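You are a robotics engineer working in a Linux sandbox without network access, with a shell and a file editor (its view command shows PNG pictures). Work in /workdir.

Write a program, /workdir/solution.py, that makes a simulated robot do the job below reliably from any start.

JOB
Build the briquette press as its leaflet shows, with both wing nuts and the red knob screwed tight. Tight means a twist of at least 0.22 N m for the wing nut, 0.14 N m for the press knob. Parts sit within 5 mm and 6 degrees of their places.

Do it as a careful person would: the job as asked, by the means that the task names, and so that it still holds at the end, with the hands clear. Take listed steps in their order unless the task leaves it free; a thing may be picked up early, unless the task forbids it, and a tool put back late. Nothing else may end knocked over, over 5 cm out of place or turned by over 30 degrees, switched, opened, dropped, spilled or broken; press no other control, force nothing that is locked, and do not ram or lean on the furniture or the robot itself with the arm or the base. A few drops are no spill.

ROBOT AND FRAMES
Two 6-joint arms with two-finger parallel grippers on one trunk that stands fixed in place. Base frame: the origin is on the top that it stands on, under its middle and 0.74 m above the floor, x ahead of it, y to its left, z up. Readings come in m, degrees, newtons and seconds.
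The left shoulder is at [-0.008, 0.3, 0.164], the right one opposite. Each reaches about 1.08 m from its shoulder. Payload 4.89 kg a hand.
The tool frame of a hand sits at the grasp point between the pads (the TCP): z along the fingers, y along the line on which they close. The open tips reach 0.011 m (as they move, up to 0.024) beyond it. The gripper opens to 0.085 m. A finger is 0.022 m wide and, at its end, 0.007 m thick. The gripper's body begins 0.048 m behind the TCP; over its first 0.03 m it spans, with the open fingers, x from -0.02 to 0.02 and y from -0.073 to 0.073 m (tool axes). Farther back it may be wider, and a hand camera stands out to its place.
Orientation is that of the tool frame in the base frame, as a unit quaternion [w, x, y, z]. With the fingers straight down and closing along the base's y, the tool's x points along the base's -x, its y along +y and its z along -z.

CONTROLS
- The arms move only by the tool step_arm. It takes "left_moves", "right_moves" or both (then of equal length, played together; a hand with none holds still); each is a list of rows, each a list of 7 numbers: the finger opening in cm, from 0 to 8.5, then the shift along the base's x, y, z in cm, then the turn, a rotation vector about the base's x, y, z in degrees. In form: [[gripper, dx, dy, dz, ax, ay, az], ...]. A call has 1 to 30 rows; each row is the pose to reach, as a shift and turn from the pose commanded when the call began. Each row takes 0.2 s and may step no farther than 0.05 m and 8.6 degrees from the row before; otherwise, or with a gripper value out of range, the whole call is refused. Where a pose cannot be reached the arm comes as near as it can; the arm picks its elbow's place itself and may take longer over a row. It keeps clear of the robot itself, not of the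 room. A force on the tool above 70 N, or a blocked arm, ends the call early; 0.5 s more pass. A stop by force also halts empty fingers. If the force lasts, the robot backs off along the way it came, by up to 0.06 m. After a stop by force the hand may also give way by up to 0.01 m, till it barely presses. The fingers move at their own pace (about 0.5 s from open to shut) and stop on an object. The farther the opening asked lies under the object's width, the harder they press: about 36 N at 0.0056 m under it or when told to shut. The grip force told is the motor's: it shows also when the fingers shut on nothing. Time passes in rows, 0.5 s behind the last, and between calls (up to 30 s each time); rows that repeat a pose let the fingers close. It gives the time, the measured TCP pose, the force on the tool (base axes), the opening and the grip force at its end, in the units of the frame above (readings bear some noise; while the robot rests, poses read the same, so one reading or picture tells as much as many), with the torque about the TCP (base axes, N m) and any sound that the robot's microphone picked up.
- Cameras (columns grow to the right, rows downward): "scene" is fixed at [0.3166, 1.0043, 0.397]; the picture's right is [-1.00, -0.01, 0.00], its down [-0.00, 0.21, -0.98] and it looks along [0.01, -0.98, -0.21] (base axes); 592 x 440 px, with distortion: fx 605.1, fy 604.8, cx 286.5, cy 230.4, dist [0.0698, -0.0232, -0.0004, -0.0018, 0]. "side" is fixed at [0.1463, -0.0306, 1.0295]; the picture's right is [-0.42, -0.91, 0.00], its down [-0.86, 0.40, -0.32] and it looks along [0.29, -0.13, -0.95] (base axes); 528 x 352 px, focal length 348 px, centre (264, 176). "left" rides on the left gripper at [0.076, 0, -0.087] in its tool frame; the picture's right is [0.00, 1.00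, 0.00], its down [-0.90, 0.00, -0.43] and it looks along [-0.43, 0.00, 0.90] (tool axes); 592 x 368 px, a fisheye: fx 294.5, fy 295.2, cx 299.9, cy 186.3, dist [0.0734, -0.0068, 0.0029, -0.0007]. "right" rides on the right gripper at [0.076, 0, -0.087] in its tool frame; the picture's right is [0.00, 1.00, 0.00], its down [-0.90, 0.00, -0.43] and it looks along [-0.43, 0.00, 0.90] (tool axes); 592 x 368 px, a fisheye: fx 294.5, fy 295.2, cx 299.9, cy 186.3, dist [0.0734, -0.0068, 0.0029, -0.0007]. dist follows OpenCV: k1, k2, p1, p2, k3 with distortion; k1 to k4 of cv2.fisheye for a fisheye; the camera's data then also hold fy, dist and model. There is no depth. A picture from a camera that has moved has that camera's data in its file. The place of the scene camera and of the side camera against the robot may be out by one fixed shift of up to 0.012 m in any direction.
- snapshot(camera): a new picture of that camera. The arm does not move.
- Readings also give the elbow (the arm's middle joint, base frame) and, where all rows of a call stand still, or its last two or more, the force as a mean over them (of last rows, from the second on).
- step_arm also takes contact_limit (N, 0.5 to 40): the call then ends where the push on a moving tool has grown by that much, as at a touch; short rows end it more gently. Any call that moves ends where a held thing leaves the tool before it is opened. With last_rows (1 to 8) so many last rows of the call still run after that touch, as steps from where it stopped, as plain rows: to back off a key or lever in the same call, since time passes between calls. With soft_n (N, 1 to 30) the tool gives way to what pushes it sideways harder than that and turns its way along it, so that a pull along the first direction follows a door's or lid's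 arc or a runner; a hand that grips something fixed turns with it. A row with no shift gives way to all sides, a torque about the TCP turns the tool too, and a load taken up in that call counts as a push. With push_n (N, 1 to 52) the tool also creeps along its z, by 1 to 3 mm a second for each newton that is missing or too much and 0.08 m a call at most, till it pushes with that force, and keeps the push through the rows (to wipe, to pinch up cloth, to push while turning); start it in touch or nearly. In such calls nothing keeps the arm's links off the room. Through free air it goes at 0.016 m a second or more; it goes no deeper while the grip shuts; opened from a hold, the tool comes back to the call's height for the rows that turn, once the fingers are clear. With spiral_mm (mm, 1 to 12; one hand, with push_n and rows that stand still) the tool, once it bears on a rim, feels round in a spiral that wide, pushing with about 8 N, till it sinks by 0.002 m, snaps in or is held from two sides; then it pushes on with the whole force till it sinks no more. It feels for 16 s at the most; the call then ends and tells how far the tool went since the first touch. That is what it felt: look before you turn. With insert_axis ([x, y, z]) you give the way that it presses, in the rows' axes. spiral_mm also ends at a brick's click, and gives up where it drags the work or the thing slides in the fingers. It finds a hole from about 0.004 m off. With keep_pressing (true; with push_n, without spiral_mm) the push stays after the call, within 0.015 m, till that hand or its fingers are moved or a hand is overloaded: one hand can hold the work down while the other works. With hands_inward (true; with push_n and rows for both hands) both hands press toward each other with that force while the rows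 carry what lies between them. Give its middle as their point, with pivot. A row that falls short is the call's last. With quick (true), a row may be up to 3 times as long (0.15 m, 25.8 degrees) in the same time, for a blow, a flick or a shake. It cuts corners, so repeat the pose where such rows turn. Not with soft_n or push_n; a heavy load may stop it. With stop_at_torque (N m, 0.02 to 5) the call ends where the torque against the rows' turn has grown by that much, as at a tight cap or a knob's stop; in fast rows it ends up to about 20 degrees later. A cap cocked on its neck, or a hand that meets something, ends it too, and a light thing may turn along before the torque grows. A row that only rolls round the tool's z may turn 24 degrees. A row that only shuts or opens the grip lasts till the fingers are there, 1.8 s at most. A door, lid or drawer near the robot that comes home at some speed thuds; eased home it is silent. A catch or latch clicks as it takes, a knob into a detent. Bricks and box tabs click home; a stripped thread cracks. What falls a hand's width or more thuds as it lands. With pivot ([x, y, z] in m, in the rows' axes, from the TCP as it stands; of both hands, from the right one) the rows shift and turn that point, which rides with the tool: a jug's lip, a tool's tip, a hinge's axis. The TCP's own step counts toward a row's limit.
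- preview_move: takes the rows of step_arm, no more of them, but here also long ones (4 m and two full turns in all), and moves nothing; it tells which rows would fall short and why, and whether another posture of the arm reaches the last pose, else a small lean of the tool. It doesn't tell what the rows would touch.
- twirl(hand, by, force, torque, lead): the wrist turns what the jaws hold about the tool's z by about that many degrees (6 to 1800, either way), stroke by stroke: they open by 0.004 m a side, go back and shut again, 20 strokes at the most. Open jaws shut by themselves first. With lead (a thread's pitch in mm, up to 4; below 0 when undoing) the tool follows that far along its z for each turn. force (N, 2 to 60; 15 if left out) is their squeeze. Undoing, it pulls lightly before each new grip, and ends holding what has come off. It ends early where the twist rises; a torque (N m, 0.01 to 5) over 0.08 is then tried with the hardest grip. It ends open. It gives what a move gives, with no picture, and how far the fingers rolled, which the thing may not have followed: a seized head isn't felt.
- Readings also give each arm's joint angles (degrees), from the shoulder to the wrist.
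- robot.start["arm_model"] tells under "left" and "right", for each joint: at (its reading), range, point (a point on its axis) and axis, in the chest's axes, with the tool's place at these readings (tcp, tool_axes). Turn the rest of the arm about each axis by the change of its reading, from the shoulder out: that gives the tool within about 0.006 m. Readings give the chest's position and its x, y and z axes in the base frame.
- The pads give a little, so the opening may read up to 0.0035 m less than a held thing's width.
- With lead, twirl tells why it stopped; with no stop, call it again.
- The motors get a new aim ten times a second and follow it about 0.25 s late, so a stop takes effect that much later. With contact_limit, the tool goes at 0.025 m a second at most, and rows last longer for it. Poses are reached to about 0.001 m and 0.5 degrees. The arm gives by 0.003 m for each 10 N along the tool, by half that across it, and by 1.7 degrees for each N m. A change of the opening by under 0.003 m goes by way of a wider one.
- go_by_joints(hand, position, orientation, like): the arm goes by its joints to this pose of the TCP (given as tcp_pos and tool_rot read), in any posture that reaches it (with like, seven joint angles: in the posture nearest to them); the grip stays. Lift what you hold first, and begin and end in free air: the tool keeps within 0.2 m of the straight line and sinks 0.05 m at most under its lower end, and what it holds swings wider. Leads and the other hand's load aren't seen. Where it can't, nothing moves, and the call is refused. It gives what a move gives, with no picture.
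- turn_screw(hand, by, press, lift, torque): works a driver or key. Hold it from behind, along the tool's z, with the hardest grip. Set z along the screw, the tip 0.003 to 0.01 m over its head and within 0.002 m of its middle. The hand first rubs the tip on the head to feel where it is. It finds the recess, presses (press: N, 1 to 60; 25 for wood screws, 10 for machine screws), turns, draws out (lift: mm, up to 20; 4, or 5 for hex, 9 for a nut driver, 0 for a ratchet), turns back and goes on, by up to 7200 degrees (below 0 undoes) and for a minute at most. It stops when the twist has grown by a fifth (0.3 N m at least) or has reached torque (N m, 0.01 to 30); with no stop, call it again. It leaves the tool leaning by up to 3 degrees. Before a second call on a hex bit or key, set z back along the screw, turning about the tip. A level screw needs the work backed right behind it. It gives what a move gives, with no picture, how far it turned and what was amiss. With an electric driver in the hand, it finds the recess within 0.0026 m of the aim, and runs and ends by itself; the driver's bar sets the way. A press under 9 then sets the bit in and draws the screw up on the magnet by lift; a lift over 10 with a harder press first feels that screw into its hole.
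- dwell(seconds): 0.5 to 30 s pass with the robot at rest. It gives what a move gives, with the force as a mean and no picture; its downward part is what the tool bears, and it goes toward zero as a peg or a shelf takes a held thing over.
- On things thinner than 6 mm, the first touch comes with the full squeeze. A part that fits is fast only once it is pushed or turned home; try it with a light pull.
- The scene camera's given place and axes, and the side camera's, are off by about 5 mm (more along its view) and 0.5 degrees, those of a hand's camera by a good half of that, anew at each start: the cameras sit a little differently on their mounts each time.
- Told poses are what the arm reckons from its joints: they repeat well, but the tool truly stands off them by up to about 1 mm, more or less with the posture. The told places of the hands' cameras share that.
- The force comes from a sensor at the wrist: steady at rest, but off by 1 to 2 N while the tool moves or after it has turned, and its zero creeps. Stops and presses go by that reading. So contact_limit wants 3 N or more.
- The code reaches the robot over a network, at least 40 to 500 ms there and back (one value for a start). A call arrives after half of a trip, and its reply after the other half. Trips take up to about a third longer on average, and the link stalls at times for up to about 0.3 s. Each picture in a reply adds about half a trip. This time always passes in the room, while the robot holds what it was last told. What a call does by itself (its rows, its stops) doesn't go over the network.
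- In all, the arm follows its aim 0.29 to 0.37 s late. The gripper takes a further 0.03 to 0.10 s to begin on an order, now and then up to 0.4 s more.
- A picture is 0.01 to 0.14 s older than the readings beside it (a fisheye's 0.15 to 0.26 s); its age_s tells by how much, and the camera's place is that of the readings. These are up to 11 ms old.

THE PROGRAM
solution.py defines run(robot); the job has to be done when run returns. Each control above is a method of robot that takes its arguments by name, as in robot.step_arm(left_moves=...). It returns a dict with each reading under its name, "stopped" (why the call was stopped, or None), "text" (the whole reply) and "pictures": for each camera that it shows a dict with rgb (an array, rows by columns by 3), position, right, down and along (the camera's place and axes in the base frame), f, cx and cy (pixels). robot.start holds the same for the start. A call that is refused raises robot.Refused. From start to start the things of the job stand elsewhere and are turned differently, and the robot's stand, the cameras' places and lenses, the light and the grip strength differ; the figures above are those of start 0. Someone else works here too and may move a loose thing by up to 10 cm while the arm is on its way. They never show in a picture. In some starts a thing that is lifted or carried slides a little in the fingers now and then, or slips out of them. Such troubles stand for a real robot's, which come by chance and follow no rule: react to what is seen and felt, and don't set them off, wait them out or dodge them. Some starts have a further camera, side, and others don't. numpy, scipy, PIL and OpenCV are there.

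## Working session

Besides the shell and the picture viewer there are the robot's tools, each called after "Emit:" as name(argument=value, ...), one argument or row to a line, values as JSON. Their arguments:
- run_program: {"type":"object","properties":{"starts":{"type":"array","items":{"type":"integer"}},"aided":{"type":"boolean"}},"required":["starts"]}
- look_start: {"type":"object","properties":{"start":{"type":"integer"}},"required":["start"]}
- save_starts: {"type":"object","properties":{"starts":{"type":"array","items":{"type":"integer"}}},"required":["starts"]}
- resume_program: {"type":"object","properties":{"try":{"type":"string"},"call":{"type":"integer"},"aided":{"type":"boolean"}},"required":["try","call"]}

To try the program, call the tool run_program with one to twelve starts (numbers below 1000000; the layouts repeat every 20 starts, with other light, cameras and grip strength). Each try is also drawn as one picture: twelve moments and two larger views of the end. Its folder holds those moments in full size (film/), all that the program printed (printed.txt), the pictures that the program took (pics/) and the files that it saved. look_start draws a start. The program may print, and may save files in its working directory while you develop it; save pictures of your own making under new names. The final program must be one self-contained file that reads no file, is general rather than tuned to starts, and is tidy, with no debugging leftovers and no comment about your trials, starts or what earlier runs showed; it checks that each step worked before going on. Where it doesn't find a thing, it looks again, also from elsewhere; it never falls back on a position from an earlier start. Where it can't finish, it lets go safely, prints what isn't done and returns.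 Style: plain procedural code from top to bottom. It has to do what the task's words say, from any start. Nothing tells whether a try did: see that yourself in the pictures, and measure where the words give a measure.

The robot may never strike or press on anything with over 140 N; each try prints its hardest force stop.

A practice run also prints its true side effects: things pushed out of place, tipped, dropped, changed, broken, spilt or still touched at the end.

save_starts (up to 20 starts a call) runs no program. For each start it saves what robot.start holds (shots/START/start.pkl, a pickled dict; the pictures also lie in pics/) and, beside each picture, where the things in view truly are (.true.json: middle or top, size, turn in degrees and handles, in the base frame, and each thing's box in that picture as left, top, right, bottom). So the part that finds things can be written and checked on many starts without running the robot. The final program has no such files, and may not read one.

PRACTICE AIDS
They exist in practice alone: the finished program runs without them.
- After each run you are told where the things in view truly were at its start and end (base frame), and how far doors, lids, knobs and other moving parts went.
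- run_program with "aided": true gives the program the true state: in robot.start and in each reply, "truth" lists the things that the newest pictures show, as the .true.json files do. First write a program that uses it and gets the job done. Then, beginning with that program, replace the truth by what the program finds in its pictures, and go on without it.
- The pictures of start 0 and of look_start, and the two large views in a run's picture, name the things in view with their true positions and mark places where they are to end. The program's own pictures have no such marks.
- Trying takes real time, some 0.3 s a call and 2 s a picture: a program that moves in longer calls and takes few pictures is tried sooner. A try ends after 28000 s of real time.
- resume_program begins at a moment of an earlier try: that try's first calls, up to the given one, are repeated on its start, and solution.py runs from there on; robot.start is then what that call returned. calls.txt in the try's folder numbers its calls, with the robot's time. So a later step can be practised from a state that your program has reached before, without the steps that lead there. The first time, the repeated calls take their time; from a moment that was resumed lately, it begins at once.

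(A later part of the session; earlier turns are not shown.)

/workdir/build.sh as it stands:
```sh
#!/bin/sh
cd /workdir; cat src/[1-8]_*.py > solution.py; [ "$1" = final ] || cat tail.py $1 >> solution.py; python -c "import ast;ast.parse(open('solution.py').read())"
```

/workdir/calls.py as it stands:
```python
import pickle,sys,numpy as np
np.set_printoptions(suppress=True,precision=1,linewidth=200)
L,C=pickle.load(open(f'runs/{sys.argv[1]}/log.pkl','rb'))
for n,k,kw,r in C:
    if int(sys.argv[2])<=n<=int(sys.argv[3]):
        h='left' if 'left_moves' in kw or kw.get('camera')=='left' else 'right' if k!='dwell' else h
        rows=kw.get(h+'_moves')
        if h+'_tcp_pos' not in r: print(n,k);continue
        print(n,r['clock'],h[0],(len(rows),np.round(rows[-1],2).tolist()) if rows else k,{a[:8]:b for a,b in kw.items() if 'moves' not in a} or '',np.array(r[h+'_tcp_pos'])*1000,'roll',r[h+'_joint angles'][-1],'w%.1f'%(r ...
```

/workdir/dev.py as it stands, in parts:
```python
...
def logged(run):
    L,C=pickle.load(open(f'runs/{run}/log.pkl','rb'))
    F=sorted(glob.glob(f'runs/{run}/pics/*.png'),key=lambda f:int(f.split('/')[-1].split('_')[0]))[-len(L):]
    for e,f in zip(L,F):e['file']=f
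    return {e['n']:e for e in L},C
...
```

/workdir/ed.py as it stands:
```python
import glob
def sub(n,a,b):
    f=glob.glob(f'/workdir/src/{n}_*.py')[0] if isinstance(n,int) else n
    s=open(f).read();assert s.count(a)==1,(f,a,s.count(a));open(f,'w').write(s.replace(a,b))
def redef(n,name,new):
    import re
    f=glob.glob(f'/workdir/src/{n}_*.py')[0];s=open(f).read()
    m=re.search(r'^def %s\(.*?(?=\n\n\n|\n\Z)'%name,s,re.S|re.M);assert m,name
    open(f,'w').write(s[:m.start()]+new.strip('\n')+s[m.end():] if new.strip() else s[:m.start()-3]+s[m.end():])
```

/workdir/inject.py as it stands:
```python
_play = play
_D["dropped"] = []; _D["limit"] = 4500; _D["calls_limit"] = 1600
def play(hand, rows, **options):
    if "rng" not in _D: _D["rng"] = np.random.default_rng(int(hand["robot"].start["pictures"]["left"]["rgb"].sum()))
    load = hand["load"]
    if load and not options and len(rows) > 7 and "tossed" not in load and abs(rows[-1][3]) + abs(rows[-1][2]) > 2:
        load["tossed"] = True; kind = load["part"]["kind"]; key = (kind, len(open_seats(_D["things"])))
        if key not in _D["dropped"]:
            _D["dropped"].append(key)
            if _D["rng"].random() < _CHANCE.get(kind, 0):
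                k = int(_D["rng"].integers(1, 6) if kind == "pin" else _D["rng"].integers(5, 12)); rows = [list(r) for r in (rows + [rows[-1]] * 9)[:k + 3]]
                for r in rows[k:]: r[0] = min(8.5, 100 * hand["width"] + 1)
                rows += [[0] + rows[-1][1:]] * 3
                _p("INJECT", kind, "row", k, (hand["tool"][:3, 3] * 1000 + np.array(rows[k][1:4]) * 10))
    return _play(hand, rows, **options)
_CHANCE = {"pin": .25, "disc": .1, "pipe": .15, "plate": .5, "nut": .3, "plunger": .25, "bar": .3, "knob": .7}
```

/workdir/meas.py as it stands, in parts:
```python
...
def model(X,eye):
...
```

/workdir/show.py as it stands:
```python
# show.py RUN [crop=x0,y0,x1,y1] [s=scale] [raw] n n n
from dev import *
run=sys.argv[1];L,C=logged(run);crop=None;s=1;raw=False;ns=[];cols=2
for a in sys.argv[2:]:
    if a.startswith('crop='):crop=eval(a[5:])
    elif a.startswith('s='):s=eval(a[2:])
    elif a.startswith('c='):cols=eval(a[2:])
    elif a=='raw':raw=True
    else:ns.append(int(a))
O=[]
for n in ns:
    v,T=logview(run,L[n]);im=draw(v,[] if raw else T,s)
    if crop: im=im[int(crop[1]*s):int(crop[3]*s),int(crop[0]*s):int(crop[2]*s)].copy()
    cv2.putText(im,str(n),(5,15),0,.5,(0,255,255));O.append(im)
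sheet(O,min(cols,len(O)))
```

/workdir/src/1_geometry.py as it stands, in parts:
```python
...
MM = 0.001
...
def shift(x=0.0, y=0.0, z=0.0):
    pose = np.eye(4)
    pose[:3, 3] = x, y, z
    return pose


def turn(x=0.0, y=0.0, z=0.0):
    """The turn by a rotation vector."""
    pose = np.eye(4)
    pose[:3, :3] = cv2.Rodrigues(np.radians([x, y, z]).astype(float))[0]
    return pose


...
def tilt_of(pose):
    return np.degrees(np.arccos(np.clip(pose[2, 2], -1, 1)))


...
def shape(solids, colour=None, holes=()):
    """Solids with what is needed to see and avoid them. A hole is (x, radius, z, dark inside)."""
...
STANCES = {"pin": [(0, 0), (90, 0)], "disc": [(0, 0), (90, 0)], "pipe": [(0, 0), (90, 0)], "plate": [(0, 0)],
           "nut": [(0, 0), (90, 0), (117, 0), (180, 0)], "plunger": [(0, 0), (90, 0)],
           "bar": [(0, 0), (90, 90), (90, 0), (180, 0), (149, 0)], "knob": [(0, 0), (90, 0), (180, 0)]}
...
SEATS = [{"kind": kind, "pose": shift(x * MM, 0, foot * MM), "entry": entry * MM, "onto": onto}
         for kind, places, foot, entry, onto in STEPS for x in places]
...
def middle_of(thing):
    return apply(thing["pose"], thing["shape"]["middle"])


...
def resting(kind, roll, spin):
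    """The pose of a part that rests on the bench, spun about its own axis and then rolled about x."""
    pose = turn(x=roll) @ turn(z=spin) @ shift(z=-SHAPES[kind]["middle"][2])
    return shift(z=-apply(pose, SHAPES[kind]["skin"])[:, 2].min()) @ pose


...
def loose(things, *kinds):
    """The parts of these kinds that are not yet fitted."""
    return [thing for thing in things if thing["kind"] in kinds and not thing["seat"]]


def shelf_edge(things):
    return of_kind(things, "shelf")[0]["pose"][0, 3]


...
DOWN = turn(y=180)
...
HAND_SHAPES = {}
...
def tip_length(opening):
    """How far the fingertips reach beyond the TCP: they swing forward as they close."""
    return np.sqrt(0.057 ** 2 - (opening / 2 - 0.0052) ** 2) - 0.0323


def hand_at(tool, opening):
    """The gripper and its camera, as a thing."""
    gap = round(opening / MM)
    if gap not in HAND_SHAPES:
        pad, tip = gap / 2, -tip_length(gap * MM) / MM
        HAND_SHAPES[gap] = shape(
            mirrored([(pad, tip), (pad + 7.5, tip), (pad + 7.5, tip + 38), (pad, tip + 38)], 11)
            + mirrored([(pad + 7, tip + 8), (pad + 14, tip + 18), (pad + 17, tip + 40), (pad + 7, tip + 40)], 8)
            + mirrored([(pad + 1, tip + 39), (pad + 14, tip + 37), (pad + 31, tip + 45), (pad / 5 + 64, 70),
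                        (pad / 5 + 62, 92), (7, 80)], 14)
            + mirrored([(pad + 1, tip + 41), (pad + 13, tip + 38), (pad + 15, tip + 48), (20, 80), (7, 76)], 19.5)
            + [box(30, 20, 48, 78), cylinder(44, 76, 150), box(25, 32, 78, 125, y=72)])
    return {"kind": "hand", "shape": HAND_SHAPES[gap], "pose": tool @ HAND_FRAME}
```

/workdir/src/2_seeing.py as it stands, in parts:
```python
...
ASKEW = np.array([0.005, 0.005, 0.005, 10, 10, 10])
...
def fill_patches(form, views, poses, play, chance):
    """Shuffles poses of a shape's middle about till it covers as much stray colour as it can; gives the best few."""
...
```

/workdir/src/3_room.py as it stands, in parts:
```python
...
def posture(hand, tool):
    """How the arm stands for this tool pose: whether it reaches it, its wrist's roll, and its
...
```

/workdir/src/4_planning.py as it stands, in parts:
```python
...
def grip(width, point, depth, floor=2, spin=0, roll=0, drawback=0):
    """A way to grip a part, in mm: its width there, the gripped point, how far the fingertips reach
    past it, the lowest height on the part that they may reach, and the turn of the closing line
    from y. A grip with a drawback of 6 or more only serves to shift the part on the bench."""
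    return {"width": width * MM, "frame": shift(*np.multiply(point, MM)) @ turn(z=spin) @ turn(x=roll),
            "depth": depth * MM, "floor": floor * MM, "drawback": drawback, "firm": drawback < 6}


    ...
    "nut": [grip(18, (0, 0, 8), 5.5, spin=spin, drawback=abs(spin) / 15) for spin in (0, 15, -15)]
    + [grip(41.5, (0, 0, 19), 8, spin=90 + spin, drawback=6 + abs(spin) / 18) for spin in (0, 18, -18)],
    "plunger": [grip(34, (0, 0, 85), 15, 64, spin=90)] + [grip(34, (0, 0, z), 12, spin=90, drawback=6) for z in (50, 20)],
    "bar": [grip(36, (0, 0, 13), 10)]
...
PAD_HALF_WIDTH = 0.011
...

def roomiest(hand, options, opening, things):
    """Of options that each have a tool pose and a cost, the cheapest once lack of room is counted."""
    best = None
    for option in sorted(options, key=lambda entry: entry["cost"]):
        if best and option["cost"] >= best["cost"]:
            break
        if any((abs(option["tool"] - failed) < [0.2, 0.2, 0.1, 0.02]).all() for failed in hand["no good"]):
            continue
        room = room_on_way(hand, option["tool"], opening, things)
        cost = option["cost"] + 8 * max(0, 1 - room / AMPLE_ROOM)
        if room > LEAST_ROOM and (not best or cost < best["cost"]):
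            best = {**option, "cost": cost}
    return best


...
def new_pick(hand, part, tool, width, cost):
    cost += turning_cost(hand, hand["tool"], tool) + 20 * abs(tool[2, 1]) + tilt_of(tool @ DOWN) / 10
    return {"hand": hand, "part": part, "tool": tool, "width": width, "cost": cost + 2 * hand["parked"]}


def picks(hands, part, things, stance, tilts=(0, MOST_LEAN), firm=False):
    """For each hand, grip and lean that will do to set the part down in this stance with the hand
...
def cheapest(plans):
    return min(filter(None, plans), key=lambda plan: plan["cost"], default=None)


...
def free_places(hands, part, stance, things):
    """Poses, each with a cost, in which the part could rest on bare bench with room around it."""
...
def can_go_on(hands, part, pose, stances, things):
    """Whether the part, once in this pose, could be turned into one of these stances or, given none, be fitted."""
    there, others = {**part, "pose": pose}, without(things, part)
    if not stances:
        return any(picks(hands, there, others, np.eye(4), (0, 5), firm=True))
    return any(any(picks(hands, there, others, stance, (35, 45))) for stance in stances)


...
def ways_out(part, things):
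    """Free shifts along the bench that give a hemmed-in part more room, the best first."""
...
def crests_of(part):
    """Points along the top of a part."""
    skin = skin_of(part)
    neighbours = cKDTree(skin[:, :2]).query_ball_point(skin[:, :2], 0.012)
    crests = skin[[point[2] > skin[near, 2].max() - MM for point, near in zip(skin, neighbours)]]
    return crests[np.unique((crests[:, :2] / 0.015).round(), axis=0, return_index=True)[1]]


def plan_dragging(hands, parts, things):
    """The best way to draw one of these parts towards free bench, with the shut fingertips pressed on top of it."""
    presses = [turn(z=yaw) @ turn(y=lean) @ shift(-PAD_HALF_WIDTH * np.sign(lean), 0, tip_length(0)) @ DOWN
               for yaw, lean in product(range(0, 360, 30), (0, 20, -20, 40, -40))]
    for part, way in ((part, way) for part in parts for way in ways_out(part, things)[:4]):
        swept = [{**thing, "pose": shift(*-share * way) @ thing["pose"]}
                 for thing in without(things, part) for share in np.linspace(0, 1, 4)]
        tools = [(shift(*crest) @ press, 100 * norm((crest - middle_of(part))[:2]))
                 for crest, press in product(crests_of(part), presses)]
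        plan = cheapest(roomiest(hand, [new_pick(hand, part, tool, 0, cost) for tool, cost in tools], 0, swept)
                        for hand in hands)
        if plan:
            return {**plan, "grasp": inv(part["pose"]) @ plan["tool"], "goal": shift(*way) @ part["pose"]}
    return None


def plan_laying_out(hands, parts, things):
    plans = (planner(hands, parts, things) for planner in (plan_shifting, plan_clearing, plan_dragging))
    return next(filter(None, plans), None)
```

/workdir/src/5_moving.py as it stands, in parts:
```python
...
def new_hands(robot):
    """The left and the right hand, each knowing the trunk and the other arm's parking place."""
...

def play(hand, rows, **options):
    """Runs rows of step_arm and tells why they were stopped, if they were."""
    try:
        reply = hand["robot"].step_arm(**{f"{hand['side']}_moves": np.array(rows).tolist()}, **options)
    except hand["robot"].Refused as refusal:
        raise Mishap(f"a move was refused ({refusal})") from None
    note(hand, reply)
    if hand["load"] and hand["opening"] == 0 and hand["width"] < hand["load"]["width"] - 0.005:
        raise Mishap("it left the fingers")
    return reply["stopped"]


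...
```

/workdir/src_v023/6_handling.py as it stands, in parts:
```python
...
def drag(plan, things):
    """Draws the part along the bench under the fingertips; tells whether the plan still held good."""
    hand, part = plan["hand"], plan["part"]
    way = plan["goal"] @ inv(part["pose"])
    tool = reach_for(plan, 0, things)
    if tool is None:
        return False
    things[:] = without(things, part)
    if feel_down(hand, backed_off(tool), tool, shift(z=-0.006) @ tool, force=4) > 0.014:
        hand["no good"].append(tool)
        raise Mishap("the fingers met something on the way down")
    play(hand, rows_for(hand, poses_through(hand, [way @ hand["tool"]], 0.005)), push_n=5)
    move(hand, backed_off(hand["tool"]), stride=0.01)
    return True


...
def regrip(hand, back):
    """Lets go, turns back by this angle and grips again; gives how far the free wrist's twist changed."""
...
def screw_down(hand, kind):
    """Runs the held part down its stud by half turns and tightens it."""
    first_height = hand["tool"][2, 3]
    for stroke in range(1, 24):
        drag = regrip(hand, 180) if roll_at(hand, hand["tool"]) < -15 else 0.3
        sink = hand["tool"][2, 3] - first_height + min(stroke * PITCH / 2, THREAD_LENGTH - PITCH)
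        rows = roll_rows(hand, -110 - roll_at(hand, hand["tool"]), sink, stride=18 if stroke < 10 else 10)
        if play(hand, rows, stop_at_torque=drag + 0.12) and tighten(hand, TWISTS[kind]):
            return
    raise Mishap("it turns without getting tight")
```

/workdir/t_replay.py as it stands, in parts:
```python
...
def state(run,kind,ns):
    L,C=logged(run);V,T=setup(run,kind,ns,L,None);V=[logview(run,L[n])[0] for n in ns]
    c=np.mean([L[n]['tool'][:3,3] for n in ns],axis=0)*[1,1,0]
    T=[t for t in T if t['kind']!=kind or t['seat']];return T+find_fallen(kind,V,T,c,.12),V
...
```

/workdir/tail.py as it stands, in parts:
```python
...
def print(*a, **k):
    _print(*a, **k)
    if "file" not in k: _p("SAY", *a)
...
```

```bash
cd /workdir; grep -E "SAY|INJECT|fallen|PICK|picked|down" runs/027_start43/log.txt | tail -32 | cut -c1-170; cat t_plan.py; python show.py 027_start42 460 462 464 466
```

```text
[320 807]   down 4.1 stop [0.1, -0.5, 0.2]
[325 810] PICK r plate [ 225. -157.   17.] tilt 0 lean 0 cost 2.4 w 58 -> [ 379. -154.   94.] 0/0
[329 821]   down 0.1  [0.0, 0.1, -0.5]
[330 822] picked True w 58.0
[336 833]   down 20.2 stop [0.7, 3.4, -4.1]
[343 844]   down 20.6 stop [0.1, 1.5, -4.1]
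[345 850]   down 3.7 stop [0.2, -0.3, -2.8]
[353 871] PICK l nut [ 219. -340.   13.] tilt 0 lean 0 cost 7.7 w 18 -> [391. -41. 120.] 0/0
[357 884]   down 0.8  [0.5, 0.3, 0.7]
[358 885] picked True w 18.0
[358 885] INJECT nut row 7 [ 286.9 -223.4  103. ]
[359 890] SAY Trouble with a nut: it left the fingers.
[370 923]   fallen nut 3 cpu 14 [ 311. -219.    9.] tilt 89 e 35 lk 1.12 truth-est [ 0.5 -0.8  0.1] tilt 90
[378 960]   fallen nut 4 cpu 15 [ 311. -219.    9.] tilt 90 e 49 lk 1.16 truth-est [ 0.6 -0.7  0.2] tilt 90
[383 991] PICK l nut [ 270. -428.   13.] tilt 0 lean 0 cost 9.3 w 18 -> [391. -41. 120.] 0/0
[387 1004]   down 0.0  [0.4, 0.2, 0.3]
[388 1006] picked True w 18.0
[392 1016]   down 2.8 stop [0.6, 0.4, -0.1]
[454 1142] PICK l nut [ 311. -219.    9.] tilt 90 lean 0 cost 2.4 w 0 -> [ 252. -324.    9.] 90/0
[458 1156]   down 0.1  [-0.2, 0.1, -0.2]
[469 1194]   fallen nut 3 cpu 11 [ 310. -223.    9.] tilt 90 e 33 lk 1.13 truth-est [ 1.2 -0.6  0.2] tilt 90
[477 1223]   fallen nut 4 cpu 15 [ 310. -223.    9.] tilt 90 e 48 lk 1.15 truth-est [ 1.1 -0.5  0.1] tilt 90
[482 1254] PICK l nut [ 310. -223.    9.] tilt 90 lean 30 cost 23.7 w 42 -> [ 144. -124.   13.] 180/60
[486 1267]   down 0.5  [0.0, 0.2, -0.3]
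[487 1269] SAY Trouble with a nut: the fingers did not close on it.
[498 1302]   fallen nut 3 cpu 10 [ 315. -226.   13.] tilt 67 e 29 lk 0.89 truth-est [ 0.1 -0.5 -0.3] tilt 66
[506 1330]   fallen nut 4 cpu 14 [ 314. -226.   13.] tilt 67 e 36 lk 0.99 truth-est [ 0.7 -0.3 -0.4] tilt 66
[530 1330] SAY Trouble with a nut: there is no room to grip it.
[561 1408] SAY Trouble with a nut: there is no room to grip it.
[593 1482] SAY Trouble with a nut: there is no room to grip it.
[595 1541] SAY Not fitted: nut, plunger, plunger, plunger, bar, knob
[595 1541] SAY t 1541.1 calls 595 cpu 426
from dev import *
import dev
class R: start=pickle.load(open('shots/0/start.pkl','rb'))
def world(s):
    import os
    if os.path.exists(f'v/full{s}.pkl'): W=pickle.load(open(f'v/full{s}.pkl','rb'));return [dict(t,seat=None,shape=SHAPES.get(t['kind'],dict(t['shape'],colour=None))) for t in W]
    V=load(f'008_start{s}');W=[new_thing(k,p) for k,p in pickle.load(open(f'v/world{s}.pkl','rb'))][:2]
    for h in('left','right'): fit([[w] for w in W],[v for v in V if v['name']==h],[],reaches=(9,7,5,3,2,1.5),camera_play=CAMERA_PLAY)
    W+=find_shelf(V)+[new_thing('rest',shift(z=-.012)@W[1]['pose'])];find_standing(V,W);W.append(find_clutter(V,W))
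    pickle.dump(W,open(f'v/full{s}.pkl','wb'));return W
def use(p): h=p['hand'];h['parked']=False;h['other']['parked']=True;h['other']['tool']=parking_way(h['other'])[-1];h['tool']=shift(z=.1)@p['goal']@p['grasp']
def desc(p): return p['hand']['side'][0].upper()+'%.0f/%.0f'%(tilt_of(p['tool']@DOWN),tilt_of(p['goal']@p['grasp']@DOWN))+' c%.1f'%p['cost']

def ready(hand,seat,W,o,early=False):
    kind=seat['kind']
    for k in range(3):
        p=plan_for(hand,seat,loose(W,kind),W+[new_thing(x["kind"], place_of(x, W)) for x in open_seats(W) if early and x["entry"] < seat["entry"]])
        if p and (not early or tilt_of(p['tool']@DOWN)<5):return p
        p=plan_shifting(hand,loose(W,kind),W)
        if not p:return
        o.append(f'[shift {kind} {desc(p)} w{p["width"]*1000:.0f} {(p["part"]["pose"][:2,3]*1000).round()}->{(p["goal"][:2,3]*1000).round()}]');p['part']['pose']=p['goal'];use(p)
if __name__=='__main__':
  for s in map(int,sys.argv[1:]):
    W=world(s);hand=new_hands(R);hand[0]['parked']=True;o=[];t0=time.process_time()
    while open_seats(W):
        seat=next_seat(W)
        kind=seat['kind']
        if kind=='plate':ready(hand,SEATS[-2],W,o,True)
        p=ready(hand,seat,W,o)
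        if not p: o.append(kind+' FAIL');part=loose(W,kind)[0];part['pose']=place_of(seat,W);part['seat']=seat;continue
        if not desc(p).startswith('R0/0') or p['cost']>6: o.append(f'{kind[:3]} {desc(p).replace("0/0 ","")}')
        p['part']['pose']=p['goal']@shift(z=-STOP_SHORT.get(kind,0));p['part']['seat']=seat;use(p)
    print(s,len(W),'cpu %.0f'%(time.process_time()-t0),'|'.join(o),flush=True)
```

View /workdir/v/a.png

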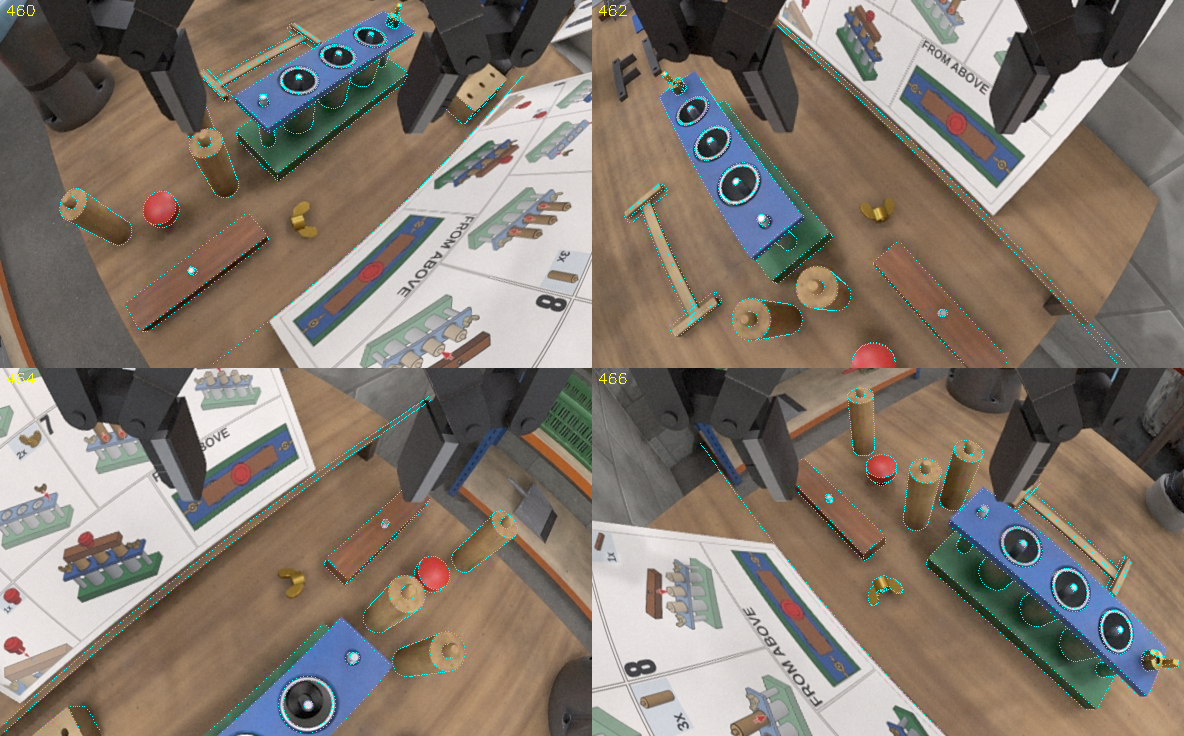

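```bash
cd /workdir; cat > t_why.py <<'E'
from t_replay import *
def why(W,kind):
    hands=new_hands(R);hands[0]['parked']=True
    stances=[resting(kind,*w) for w in STANCES[kind]]
    for part in loose(W,kind):
        print(part['pose'][:3].round(3))
        for i,s in enumerate(stances):
            P=list(picks(hands,part,W,s));pl=free_places(hands,part,s,W)
            ok=list(islice((p for p in pl if can_go_on(hands,part,p[1],stances[:i],W)),20)) if P else []
            print(i,'picks',[(p['hand']['side'][0],round(p['width']*1000),round(tilt_of(p['tool']@DOWN))) for p in P],'places',len(pl),'ok',len(ok))
        print('ways',[(w*1000).round() for w in ways_out(part,W)[:6]])
if __name__=='__main__':
  for a in sys.argv[1:]:
    run,kind,ns=a.split(':');W,V=state(run,kind,eval(ns));pickle.dump([{**t,'seat':t['seat'] and [i for i,s in enumerate(SEATS) if s is t['seat']][0]+1} for t in W],open(f'v/W{run}.pkl','wb'));why(W,kind)
E
export OMP_NUM_THREADS=1; python t_why.py 027_start42:nut:460,462,464,466 > v/o1.txt 2>&1 & python t_why.py 027_start43:nut:500,502,504,506 027_start43:nut:372,374,376,378; wait; cat v/o1.txt
```

```text
[[-0.29  0.63  0.72  0.3 ]
 [-0.76  0.31 -0.57 -0.22]
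 [-0.58 -0.72  0.39  0.01]]
0 picks [] places 500 ok 0
1 picks [] places 500 ok 0
2 picks [] places 500 ok 0
3 picks [] places 500 ok 0
ways [array([-68., -86.,   0.]), array([ -48., -110.,    0.]), array([-44., 112.,   0.]), array([-48.,  64.,   0.]), array([ -18., -119.,    0.]), array([-47.,  37.,   0.])]
[[ 0.24  0.08  0.97  0.3 ]
 [ 0.93  0.27 -0.25 -0.22]
 [-0.28  0.96 -0.01  0.01]]
0 picks [] places 500 ok 0
1 picks [] places 500 ok 0
2 picks [] places 500 ok 0
3 picks [] places 500 ok 0
ways [array([ -59., -104.,    0.]), array([ -30., -116.,    0.]), array([-40.,  69.,   0.]), array([-32., 116.,   0.]), array([-43.,  42.,   0.]), array([-43.,  25.,   0.])]
[[-0.9   0.28  0.34  0.48]
 [ 0.33 -0.09  0.94 -0.27]
 [ 0.29  0.96 -0.01  0.01]]
0 picks [] places 500 ok 0
1 picks [] places 500 ok 0
2 picks [] places 500 ok 0
3 picks [] places 500 ok 0
ways []
```

```bash
cd /workdir; grep -E "SAY|INJECT|fallen|PICK" runs/027_start45/log.txt | grep -A14 "PICK . bar" | head -30| cut -c1-170; python - <<'E'
from dev import *
L,C=logged('027_start45');print([n for n in L if 250<n<400])
E
```

```text
[251 546] PICK r bar [ 502. -229.   15.] tilt 0 lean 10 cost 14.2 w 8 -> [312.  92.  16.] 0/10
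[257 571] INJECT bar row 6 [ 472.6 -186.3  169.9]
[258 573] SAY Trouble with a bar: it left the fingers.
[266 591]   fallen bar 3 cpu 10
[287 638]   fallen bar 13 cpu 39 [ 562. -207.   18.] tilt 9 e 110 lk 0.74 truth-est [-0.1 -0.2 -2.7] tilt 149
[295 685]   fallen bar 4 cpu 20
[295 685] SAY Trouble with a bar: none is in sight.
[302 718]   fallen bar 3 cpu 19 [ 566. -206.   28.] tilt 115 e 38 lk 0.77 truth-est [ -3.7  -1.1 -12.9] tilt 149
[310 752]   fallen bar 4 cpu 18
[330 803]   fallen bar 13 cpu 52 [ 562. -207.   18.] tilt 9 e 93 lk 0.72 truth-est [-0.1 -0.4 -2.7] tilt 149
[338 850]   fallen bar 4 cpu 15
[338 850] SAY Trouble with a bar: none is in sight.
[345 878]   fallen bar 3 cpu 11 [ 566. -206.   28.] tilt 116 e 36 lk 0.79 truth-est [ -3.8  -1.2 -12.8] tilt 149
[353 903]   fallen bar 4 cpu 15
[373 950]   fallen bar 13 cpu 38 [ 561. -207.   35.] tilt 95 e 125 lk 0.74 truth-est [  0.7   0.4 -20.1] tilt 149
[253, 262, 264, 266, 269, 271, 273, 275, 277, 279, 281, 283, 285, 287, 289, 291, 293, 295, 298, 300, 302, 304, 306, 308, 310, 312, 314, 316, 318, 320, 322, 324, 326, 328, 330, 332, 334, 336, 338, 341, 343, 345, 347, 349, 351, 353, 355, 357, 359, 361, 363, 365, 367, 369, 371, 373, 375, 377, 379, 381, 386, 394, 396, 398]
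```

```bash
cd /workdir; python show.py 027_start45 raw 289 291 293 295
```

```text
(no output)
```

View /workdir/v/a.png

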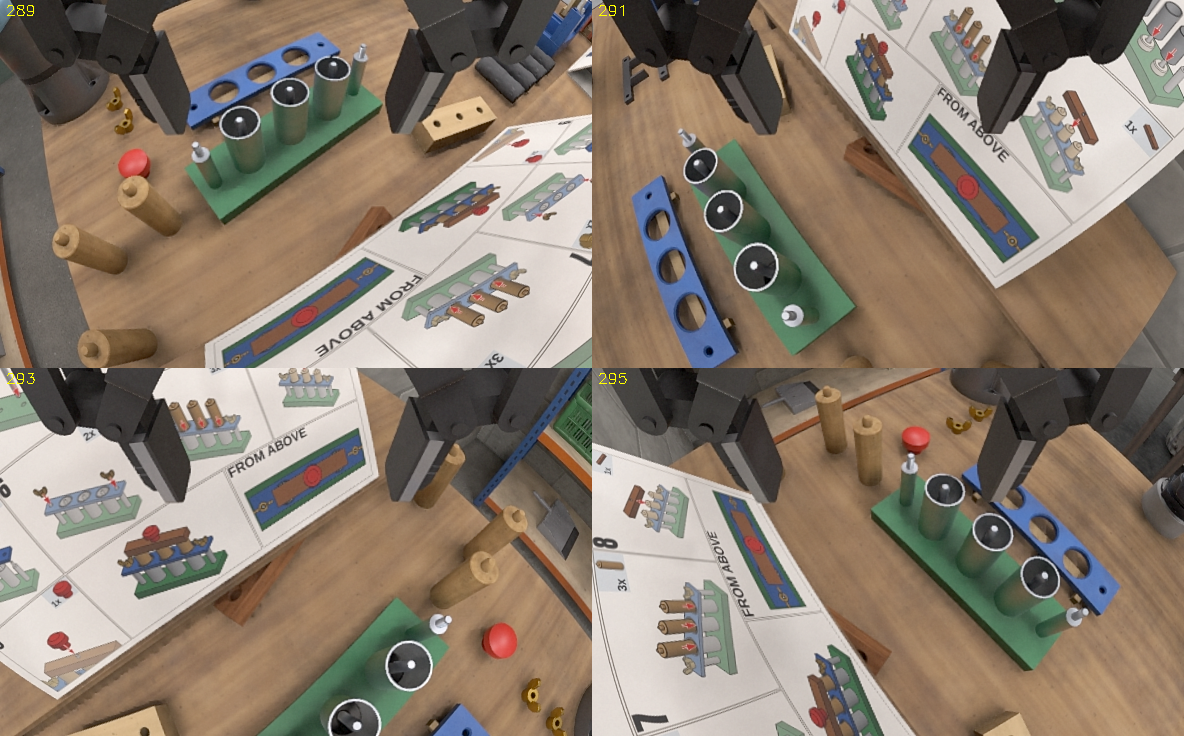

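```bash
cd /workdir; cp -r src src_v027; python - <<'E'
from ed import *
sub(4,'''drawback=6 + abs(spin) / 18) for spin in (0, 18, -18)],''','''drawback=6 + abs(spin) / 18) for spin in (0, 18, -18)]
    + [grip(22.5, (0, 0, 11.5), 8, -99, roll=90, drawback=14)],''')
sub(4,'''def roomiest(hand, options, opening, things):''','''def ruled_out(hand, tool):
    return any((abs(tool - failed) < [0.2, 0.2, 0.1, 0.02]).all() for failed in hand["no good"])


def roomiest(hand, options, opening, things):''')
sub(4,'''        if any((abs(option["tool"] - failed) < [0.2, 0.2, 0.1, 0.02]).all() for failed in hand["no good"]):
            continue
''','''        if ruled_out(hand, option["tool"]):
            continue
''')
redef(4,'plan_dragging','''
def plan_dragging(hands, parts, things):
    """The best way to draw one of these parts towards free bench, with the shut fingertips pressed on top of it."""
    presses = [turn(z=yaw) @ turn(y=lean) @ shift(-PAD_HALF_WIDTH * np.sign(lean), 0, tip_length(0)) @ DOWN
               for yaw, lean in product(range(0, 360, 30), (0, 20, -20, 40, -40))]
    for part, way in ((part, way) for part in parts for way in ways_out(part, things)[:6]):
        swept = [{**thing, "pose": shift(*-share * way) @ thing["pose"]}
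                 for thing in without(things, part) for share in np.linspace(0, 1, 4)]
        plans = []
        for hand in hands:
            options = [new_pick(hand, part, shift(*crest) @ press, 0, 200 * norm((crest - middle_of(part))[:2]))
                       for crest, press in product(crests_of(part), presses)
                       if posture(hand, shift(*crest + way) @ press)["reaches"]
                       and not ruled_out(hand, shift(*crest + way) @ press)]
            plans.append(roomiest(hand, options, 0, swept))
        plan = cheapest(plans)
        if plan:
            return {**plan, "grasp": inv(part["pose"]) @ plan["tool"], "goal": shift(*way) @ part["pose"]}
    return None
''')
sub(6,'''shift(z=-0.006) @ tool, force=4) > 0.014:''','''shift(z=-0.011) @ tool, force=4) > 0.019:''')
E
export OMP_NUM_THREADS=1; python t_replay.py 027_start42:nut:460,462,464,466 027_start42:nut:438,440,442,444 > v/o1.txt 2>&1 & python t_replay.py 027_start43:nut:500,502,504,506 027_start43:nut:372,374,376,378; wait; cat v/o1.txt; python show.py 027_start43 455 471 502 504 2>&1 | tail -1; python calls.py 027_start43 454 462 | cut -c1-200
```

```text
027_start43:nut:500,502,504,506 cpu 11 [ 314. -226.   13.] t67|drag L0/0 w0>[ 246. -312.]t67|shift R49/20 w42>[ 144. -148.]t0|FIT R0/0 c5.9
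027_start43:nut:372,374,376,378 cpu 14 [ 311. -219.    9.] t90|drag L0/0 w0>[ 252. -324.]t90|shift L30/60 w42>[ 144. -124.]t0|FIT L0/0 c6.7
027_start42:nut:460,462,464,466 cpu 10 [ 482. -255.    9.] t91|shift R7/10 w22>[ 144. -148.]t90|shift R40/50 w42>[ 144. -124.]t0|FIT R0/0 c5.0
027_start42:nut:438,440,442,444 cpu 16 [ 459. -239.    9.] t89|shift R17/0 w22>[ 144. -148.]t90|shift R50/40 w42>[ 144. -124.]t0|FIT R0/0 c5.5
KeyError: 455
454 preview_move
455 1150.5 l (14, [0.0, -8.55, -19.43, -6.4, -0.12, 0.24, 59.9])  [ 305.  -235.3  113. ] roll 58.2 w0.0 F [1.4, -1.8, -0.8] T 0.0 
456 snapshot
457 1152.4 l (2, [0.0, -0.06, -0.01, -1.0, -0.23, -0.22, -1.86])  [ 304.  -235.2  103.1] roll 56.3 w0.0 F [1.7, -1.7, -0.2] T -0.01 
458 1156.5 l (16, [0.0, 0.04, -0.02, -6.85, 0.11, -0.23, -0.14]) {'contact_': 4} [ 304.6 -235.7   34.7] roll 56.4 w0.0 F [-0.2, 0.1, -0.2] T 0.01 
459 1162.2 l (24, [0.0, -5.94, -10.42, 0.0, -0.0, -0.0, -0.0]) {'push_n': 5} [ 246.3 -339.    23.8] roll 64.2 w0.0 F [2.5, 3.9, 7.0] T -0.02 
460 1164.3 l (6, [0.0, -0.03, -0.02, 4.5, 0.0, 0.0, 0.0])  [ 245.1 -339.6   67. ] roll 64.4 w0.0 F [-0.1, -0.1, -0.9] T 0.0 
461 1170.2 l (25, [0.0, 29.49, 75.97, 35.69, -0.0, 0.34, 2.06])  [539.5 419.4 423.6] roll -16.4 w0.0 F [-0.8, -0.7, 0.1] T 0.02 
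462 1173.1 l (9, [0.0, -11.18, 30.92, 0.03, -0.26, 0.03, 40.23])  [428.5 729.2 424.4] roll -16.0 w0.0 F [-3.0, 1.8, -0.2] T 0.04 
```

```bash
cd /workdir; ./build.sh final; awk 'length>120{print FILENAME": "FNR": "$0}' src/*.py; python -m pyflakes solution.py 2>&1 | head; python - <<'E'
import ast,re
s=open('solution.py').read();t=ast.parse(s)
for n in t.body:
    names=[n.name] if hasattr(n,'name') else [x.id for tt in getattr(n,'targets',[]) for x in ast.walk(tt) if isinstance(x,ast.Name)]
    for nm in names:
        if len(re.findall(r'\b%s\b'%nm,s))<2:print('unused',nm)
G={n.name for n in t.body if isinstance(n,ast.FunctionDef)}
for f in t.body:
    if isinstance(f,ast.FunctionDef):
        used={x.id for x in ast.walk(f) if isinstance(x,ast.Name) and isinstance(x.ctx,ast.Load)}
        st={x.id for x in ast.walk(f) if isinstance(x,ast.Name) and isinstance(x.ctx,ast.Store)}|{a.arg for a in f.args.args}
        if st-used-{'_'}:print(f.name,'unused',st-used)
        if st&G:print(f.name,'shadows',st&G)
E
```

```text
src/2_seeing.py: 457:         poses = np.array([shift(*spot) @ turn(z=chance.uniform(0, 360)) for spot in spots]) @ turn(x=roll) @ turn(z=spin)
src/3_room.py: 134:     heights = np.minimum(np.maximum.accumulate(heights), np.maximum.accumulate(np.maximum(heights, goal[2, 3])[::-1])[::-1])
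src/4_planning.py: 21:     "plunger": [grip(34, (0, 0, 85), 15, 64, spin=90)] + [grip(34, (0, 0, z), 12, spin=90, drawback=6) for z in (50, 20)],
src/4_planning.py: 153:     return np.min([nearest.query(points[..., :2], distance_upper_bound=0.06)[0], shelf_edge(things) - 0.03 - points[..., 0],
src/4_planning.py: 163:     places = [(100 * max(0, 0.05 - room), pose) for room, pose in zip(rooms, poses) if room > min(0.022, rooms.max() / 2)]
src/5_moving.py: 33:         hands.append({"robot": robot, "side": side, "root": joints[0], "offset": (joints[5] - joints[0]) @ model["axis"][1],
python3.13: No module named pyflakes
unused run
hand_at shadows {'gap'}
fit shadows {'play'}
fill_patches shadows {'play'}
settle shadows {'play'}
find_fallen shadows {'play'}
screw_down shadows {'drag'}
```

```bash
cd /workdir; sed -i -E 's/\bplay\(hand/run_rows(hand/g' src/5_moving.py src/6_handling.py src/7_job.py; sed -i -E 's/^_play = play/_play = run_rows/; s/^def play\(/def run_rows(/' inject.py; python - <<'E'
from ed import *
sub(1,'''    gap = round(opening / MM)
    if gap not in HAND_SHAPES:
        pad, tip = gap / 2, -tip_length(gap * MM) / MM
        HAND_SHAPES[gap] = shape(''','''    span = round(opening / MM)
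    if span not in HAND_SHAPES:
        pad, tip = span / 2, -tip_length(span * MM) / MM
        HAND_SHAPES[span] = shape(''')
sub(1,'''"shape": HAND_SHAPES[gap],''','''"shape": HAND_SHAPES[span],''')
sub(2,'''        poses = np.array([shift(*spot) @ turn(z=chance.uniform(0, 360)) for spot in spots]) @ turn(x=roll) @ turn(z=spin)
        poses = [*fill_patches(form, views, poses, play, chance), *(part["pose"] for part in finalists[-1:] if play[3])]
''','''        poses = np.array([shift(*spot) @ turn(z=chance.uniform(0, 360)) for spot in spots])
        poses = list(fill_patches(form, views, poses @ turn(x=roll) @ turn(z=spin), play, chance))
        if play is ASKEW:
            poses.append(finalists[-1]["pose"])
''')
sub(3,'''    heights = np.minimum(np.maximum.accumulate(heights), np.maximum.accumulate(np.maximum(heights, goal[2, 3])[::-1])[::-1])
''','''    highest_ahead = np.maximum.accumulate(np.maximum(heights, goal[2, 3])[::-1])[::-1]
    heights = np.minimum(np.maximum.accumulate(heights), highest_ahead)
''')
sub(4,'''15, 64, spin=90)] + [grip(34''','''15, 64, spin=90)]
    + [grip(34''')
sub(4,'''    return np.min([nearest.query(points[..., :2], distance_upper_bound=0.06)[0], shelf_edge(things) - 0.03 - points[..., 0],
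''','''    return np.min([nearest.query(points[..., :2], distance_upper_bound=0.06)[0],
                   shelf_edge(things) - 0.03 - points[..., 0],
''')
sub(4,'''    places = [(100 * max(0, 0.05 - room), pose) for room, pose in zip(rooms, poses) if room > min(0.022, rooms.max() / 2)]
''','''    enough = min(0.022, rooms.max() / 2)
    places = [(100 * max(0, 0.05 - room), pose) for room, pose in zip(rooms, poses) if room > enough]
''')
sub(5,'''        hands.append({"robot": robot, "side": side, "root": joints[0], "offset": (joints[5] - joints[0]) @ model["axis"][1],
                      "opening"''','''        hands.append({"robot": robot, "side": side, "root": joints[0],
                      "offset": (joints[5] - joints[0]) @ model["axis"][1],
                      "opening"''')
sub(6,'''        drag = regrip(hand, 180)''','''        friction = regrip(hand, 180)''')
sub(6,'''stop_at_torque=drag + 0.12''','''stop_at_torque=friction + 0.12''')
E
grep -n "play(" src/*.py; ./build.sh
```

```text
(no output)
```

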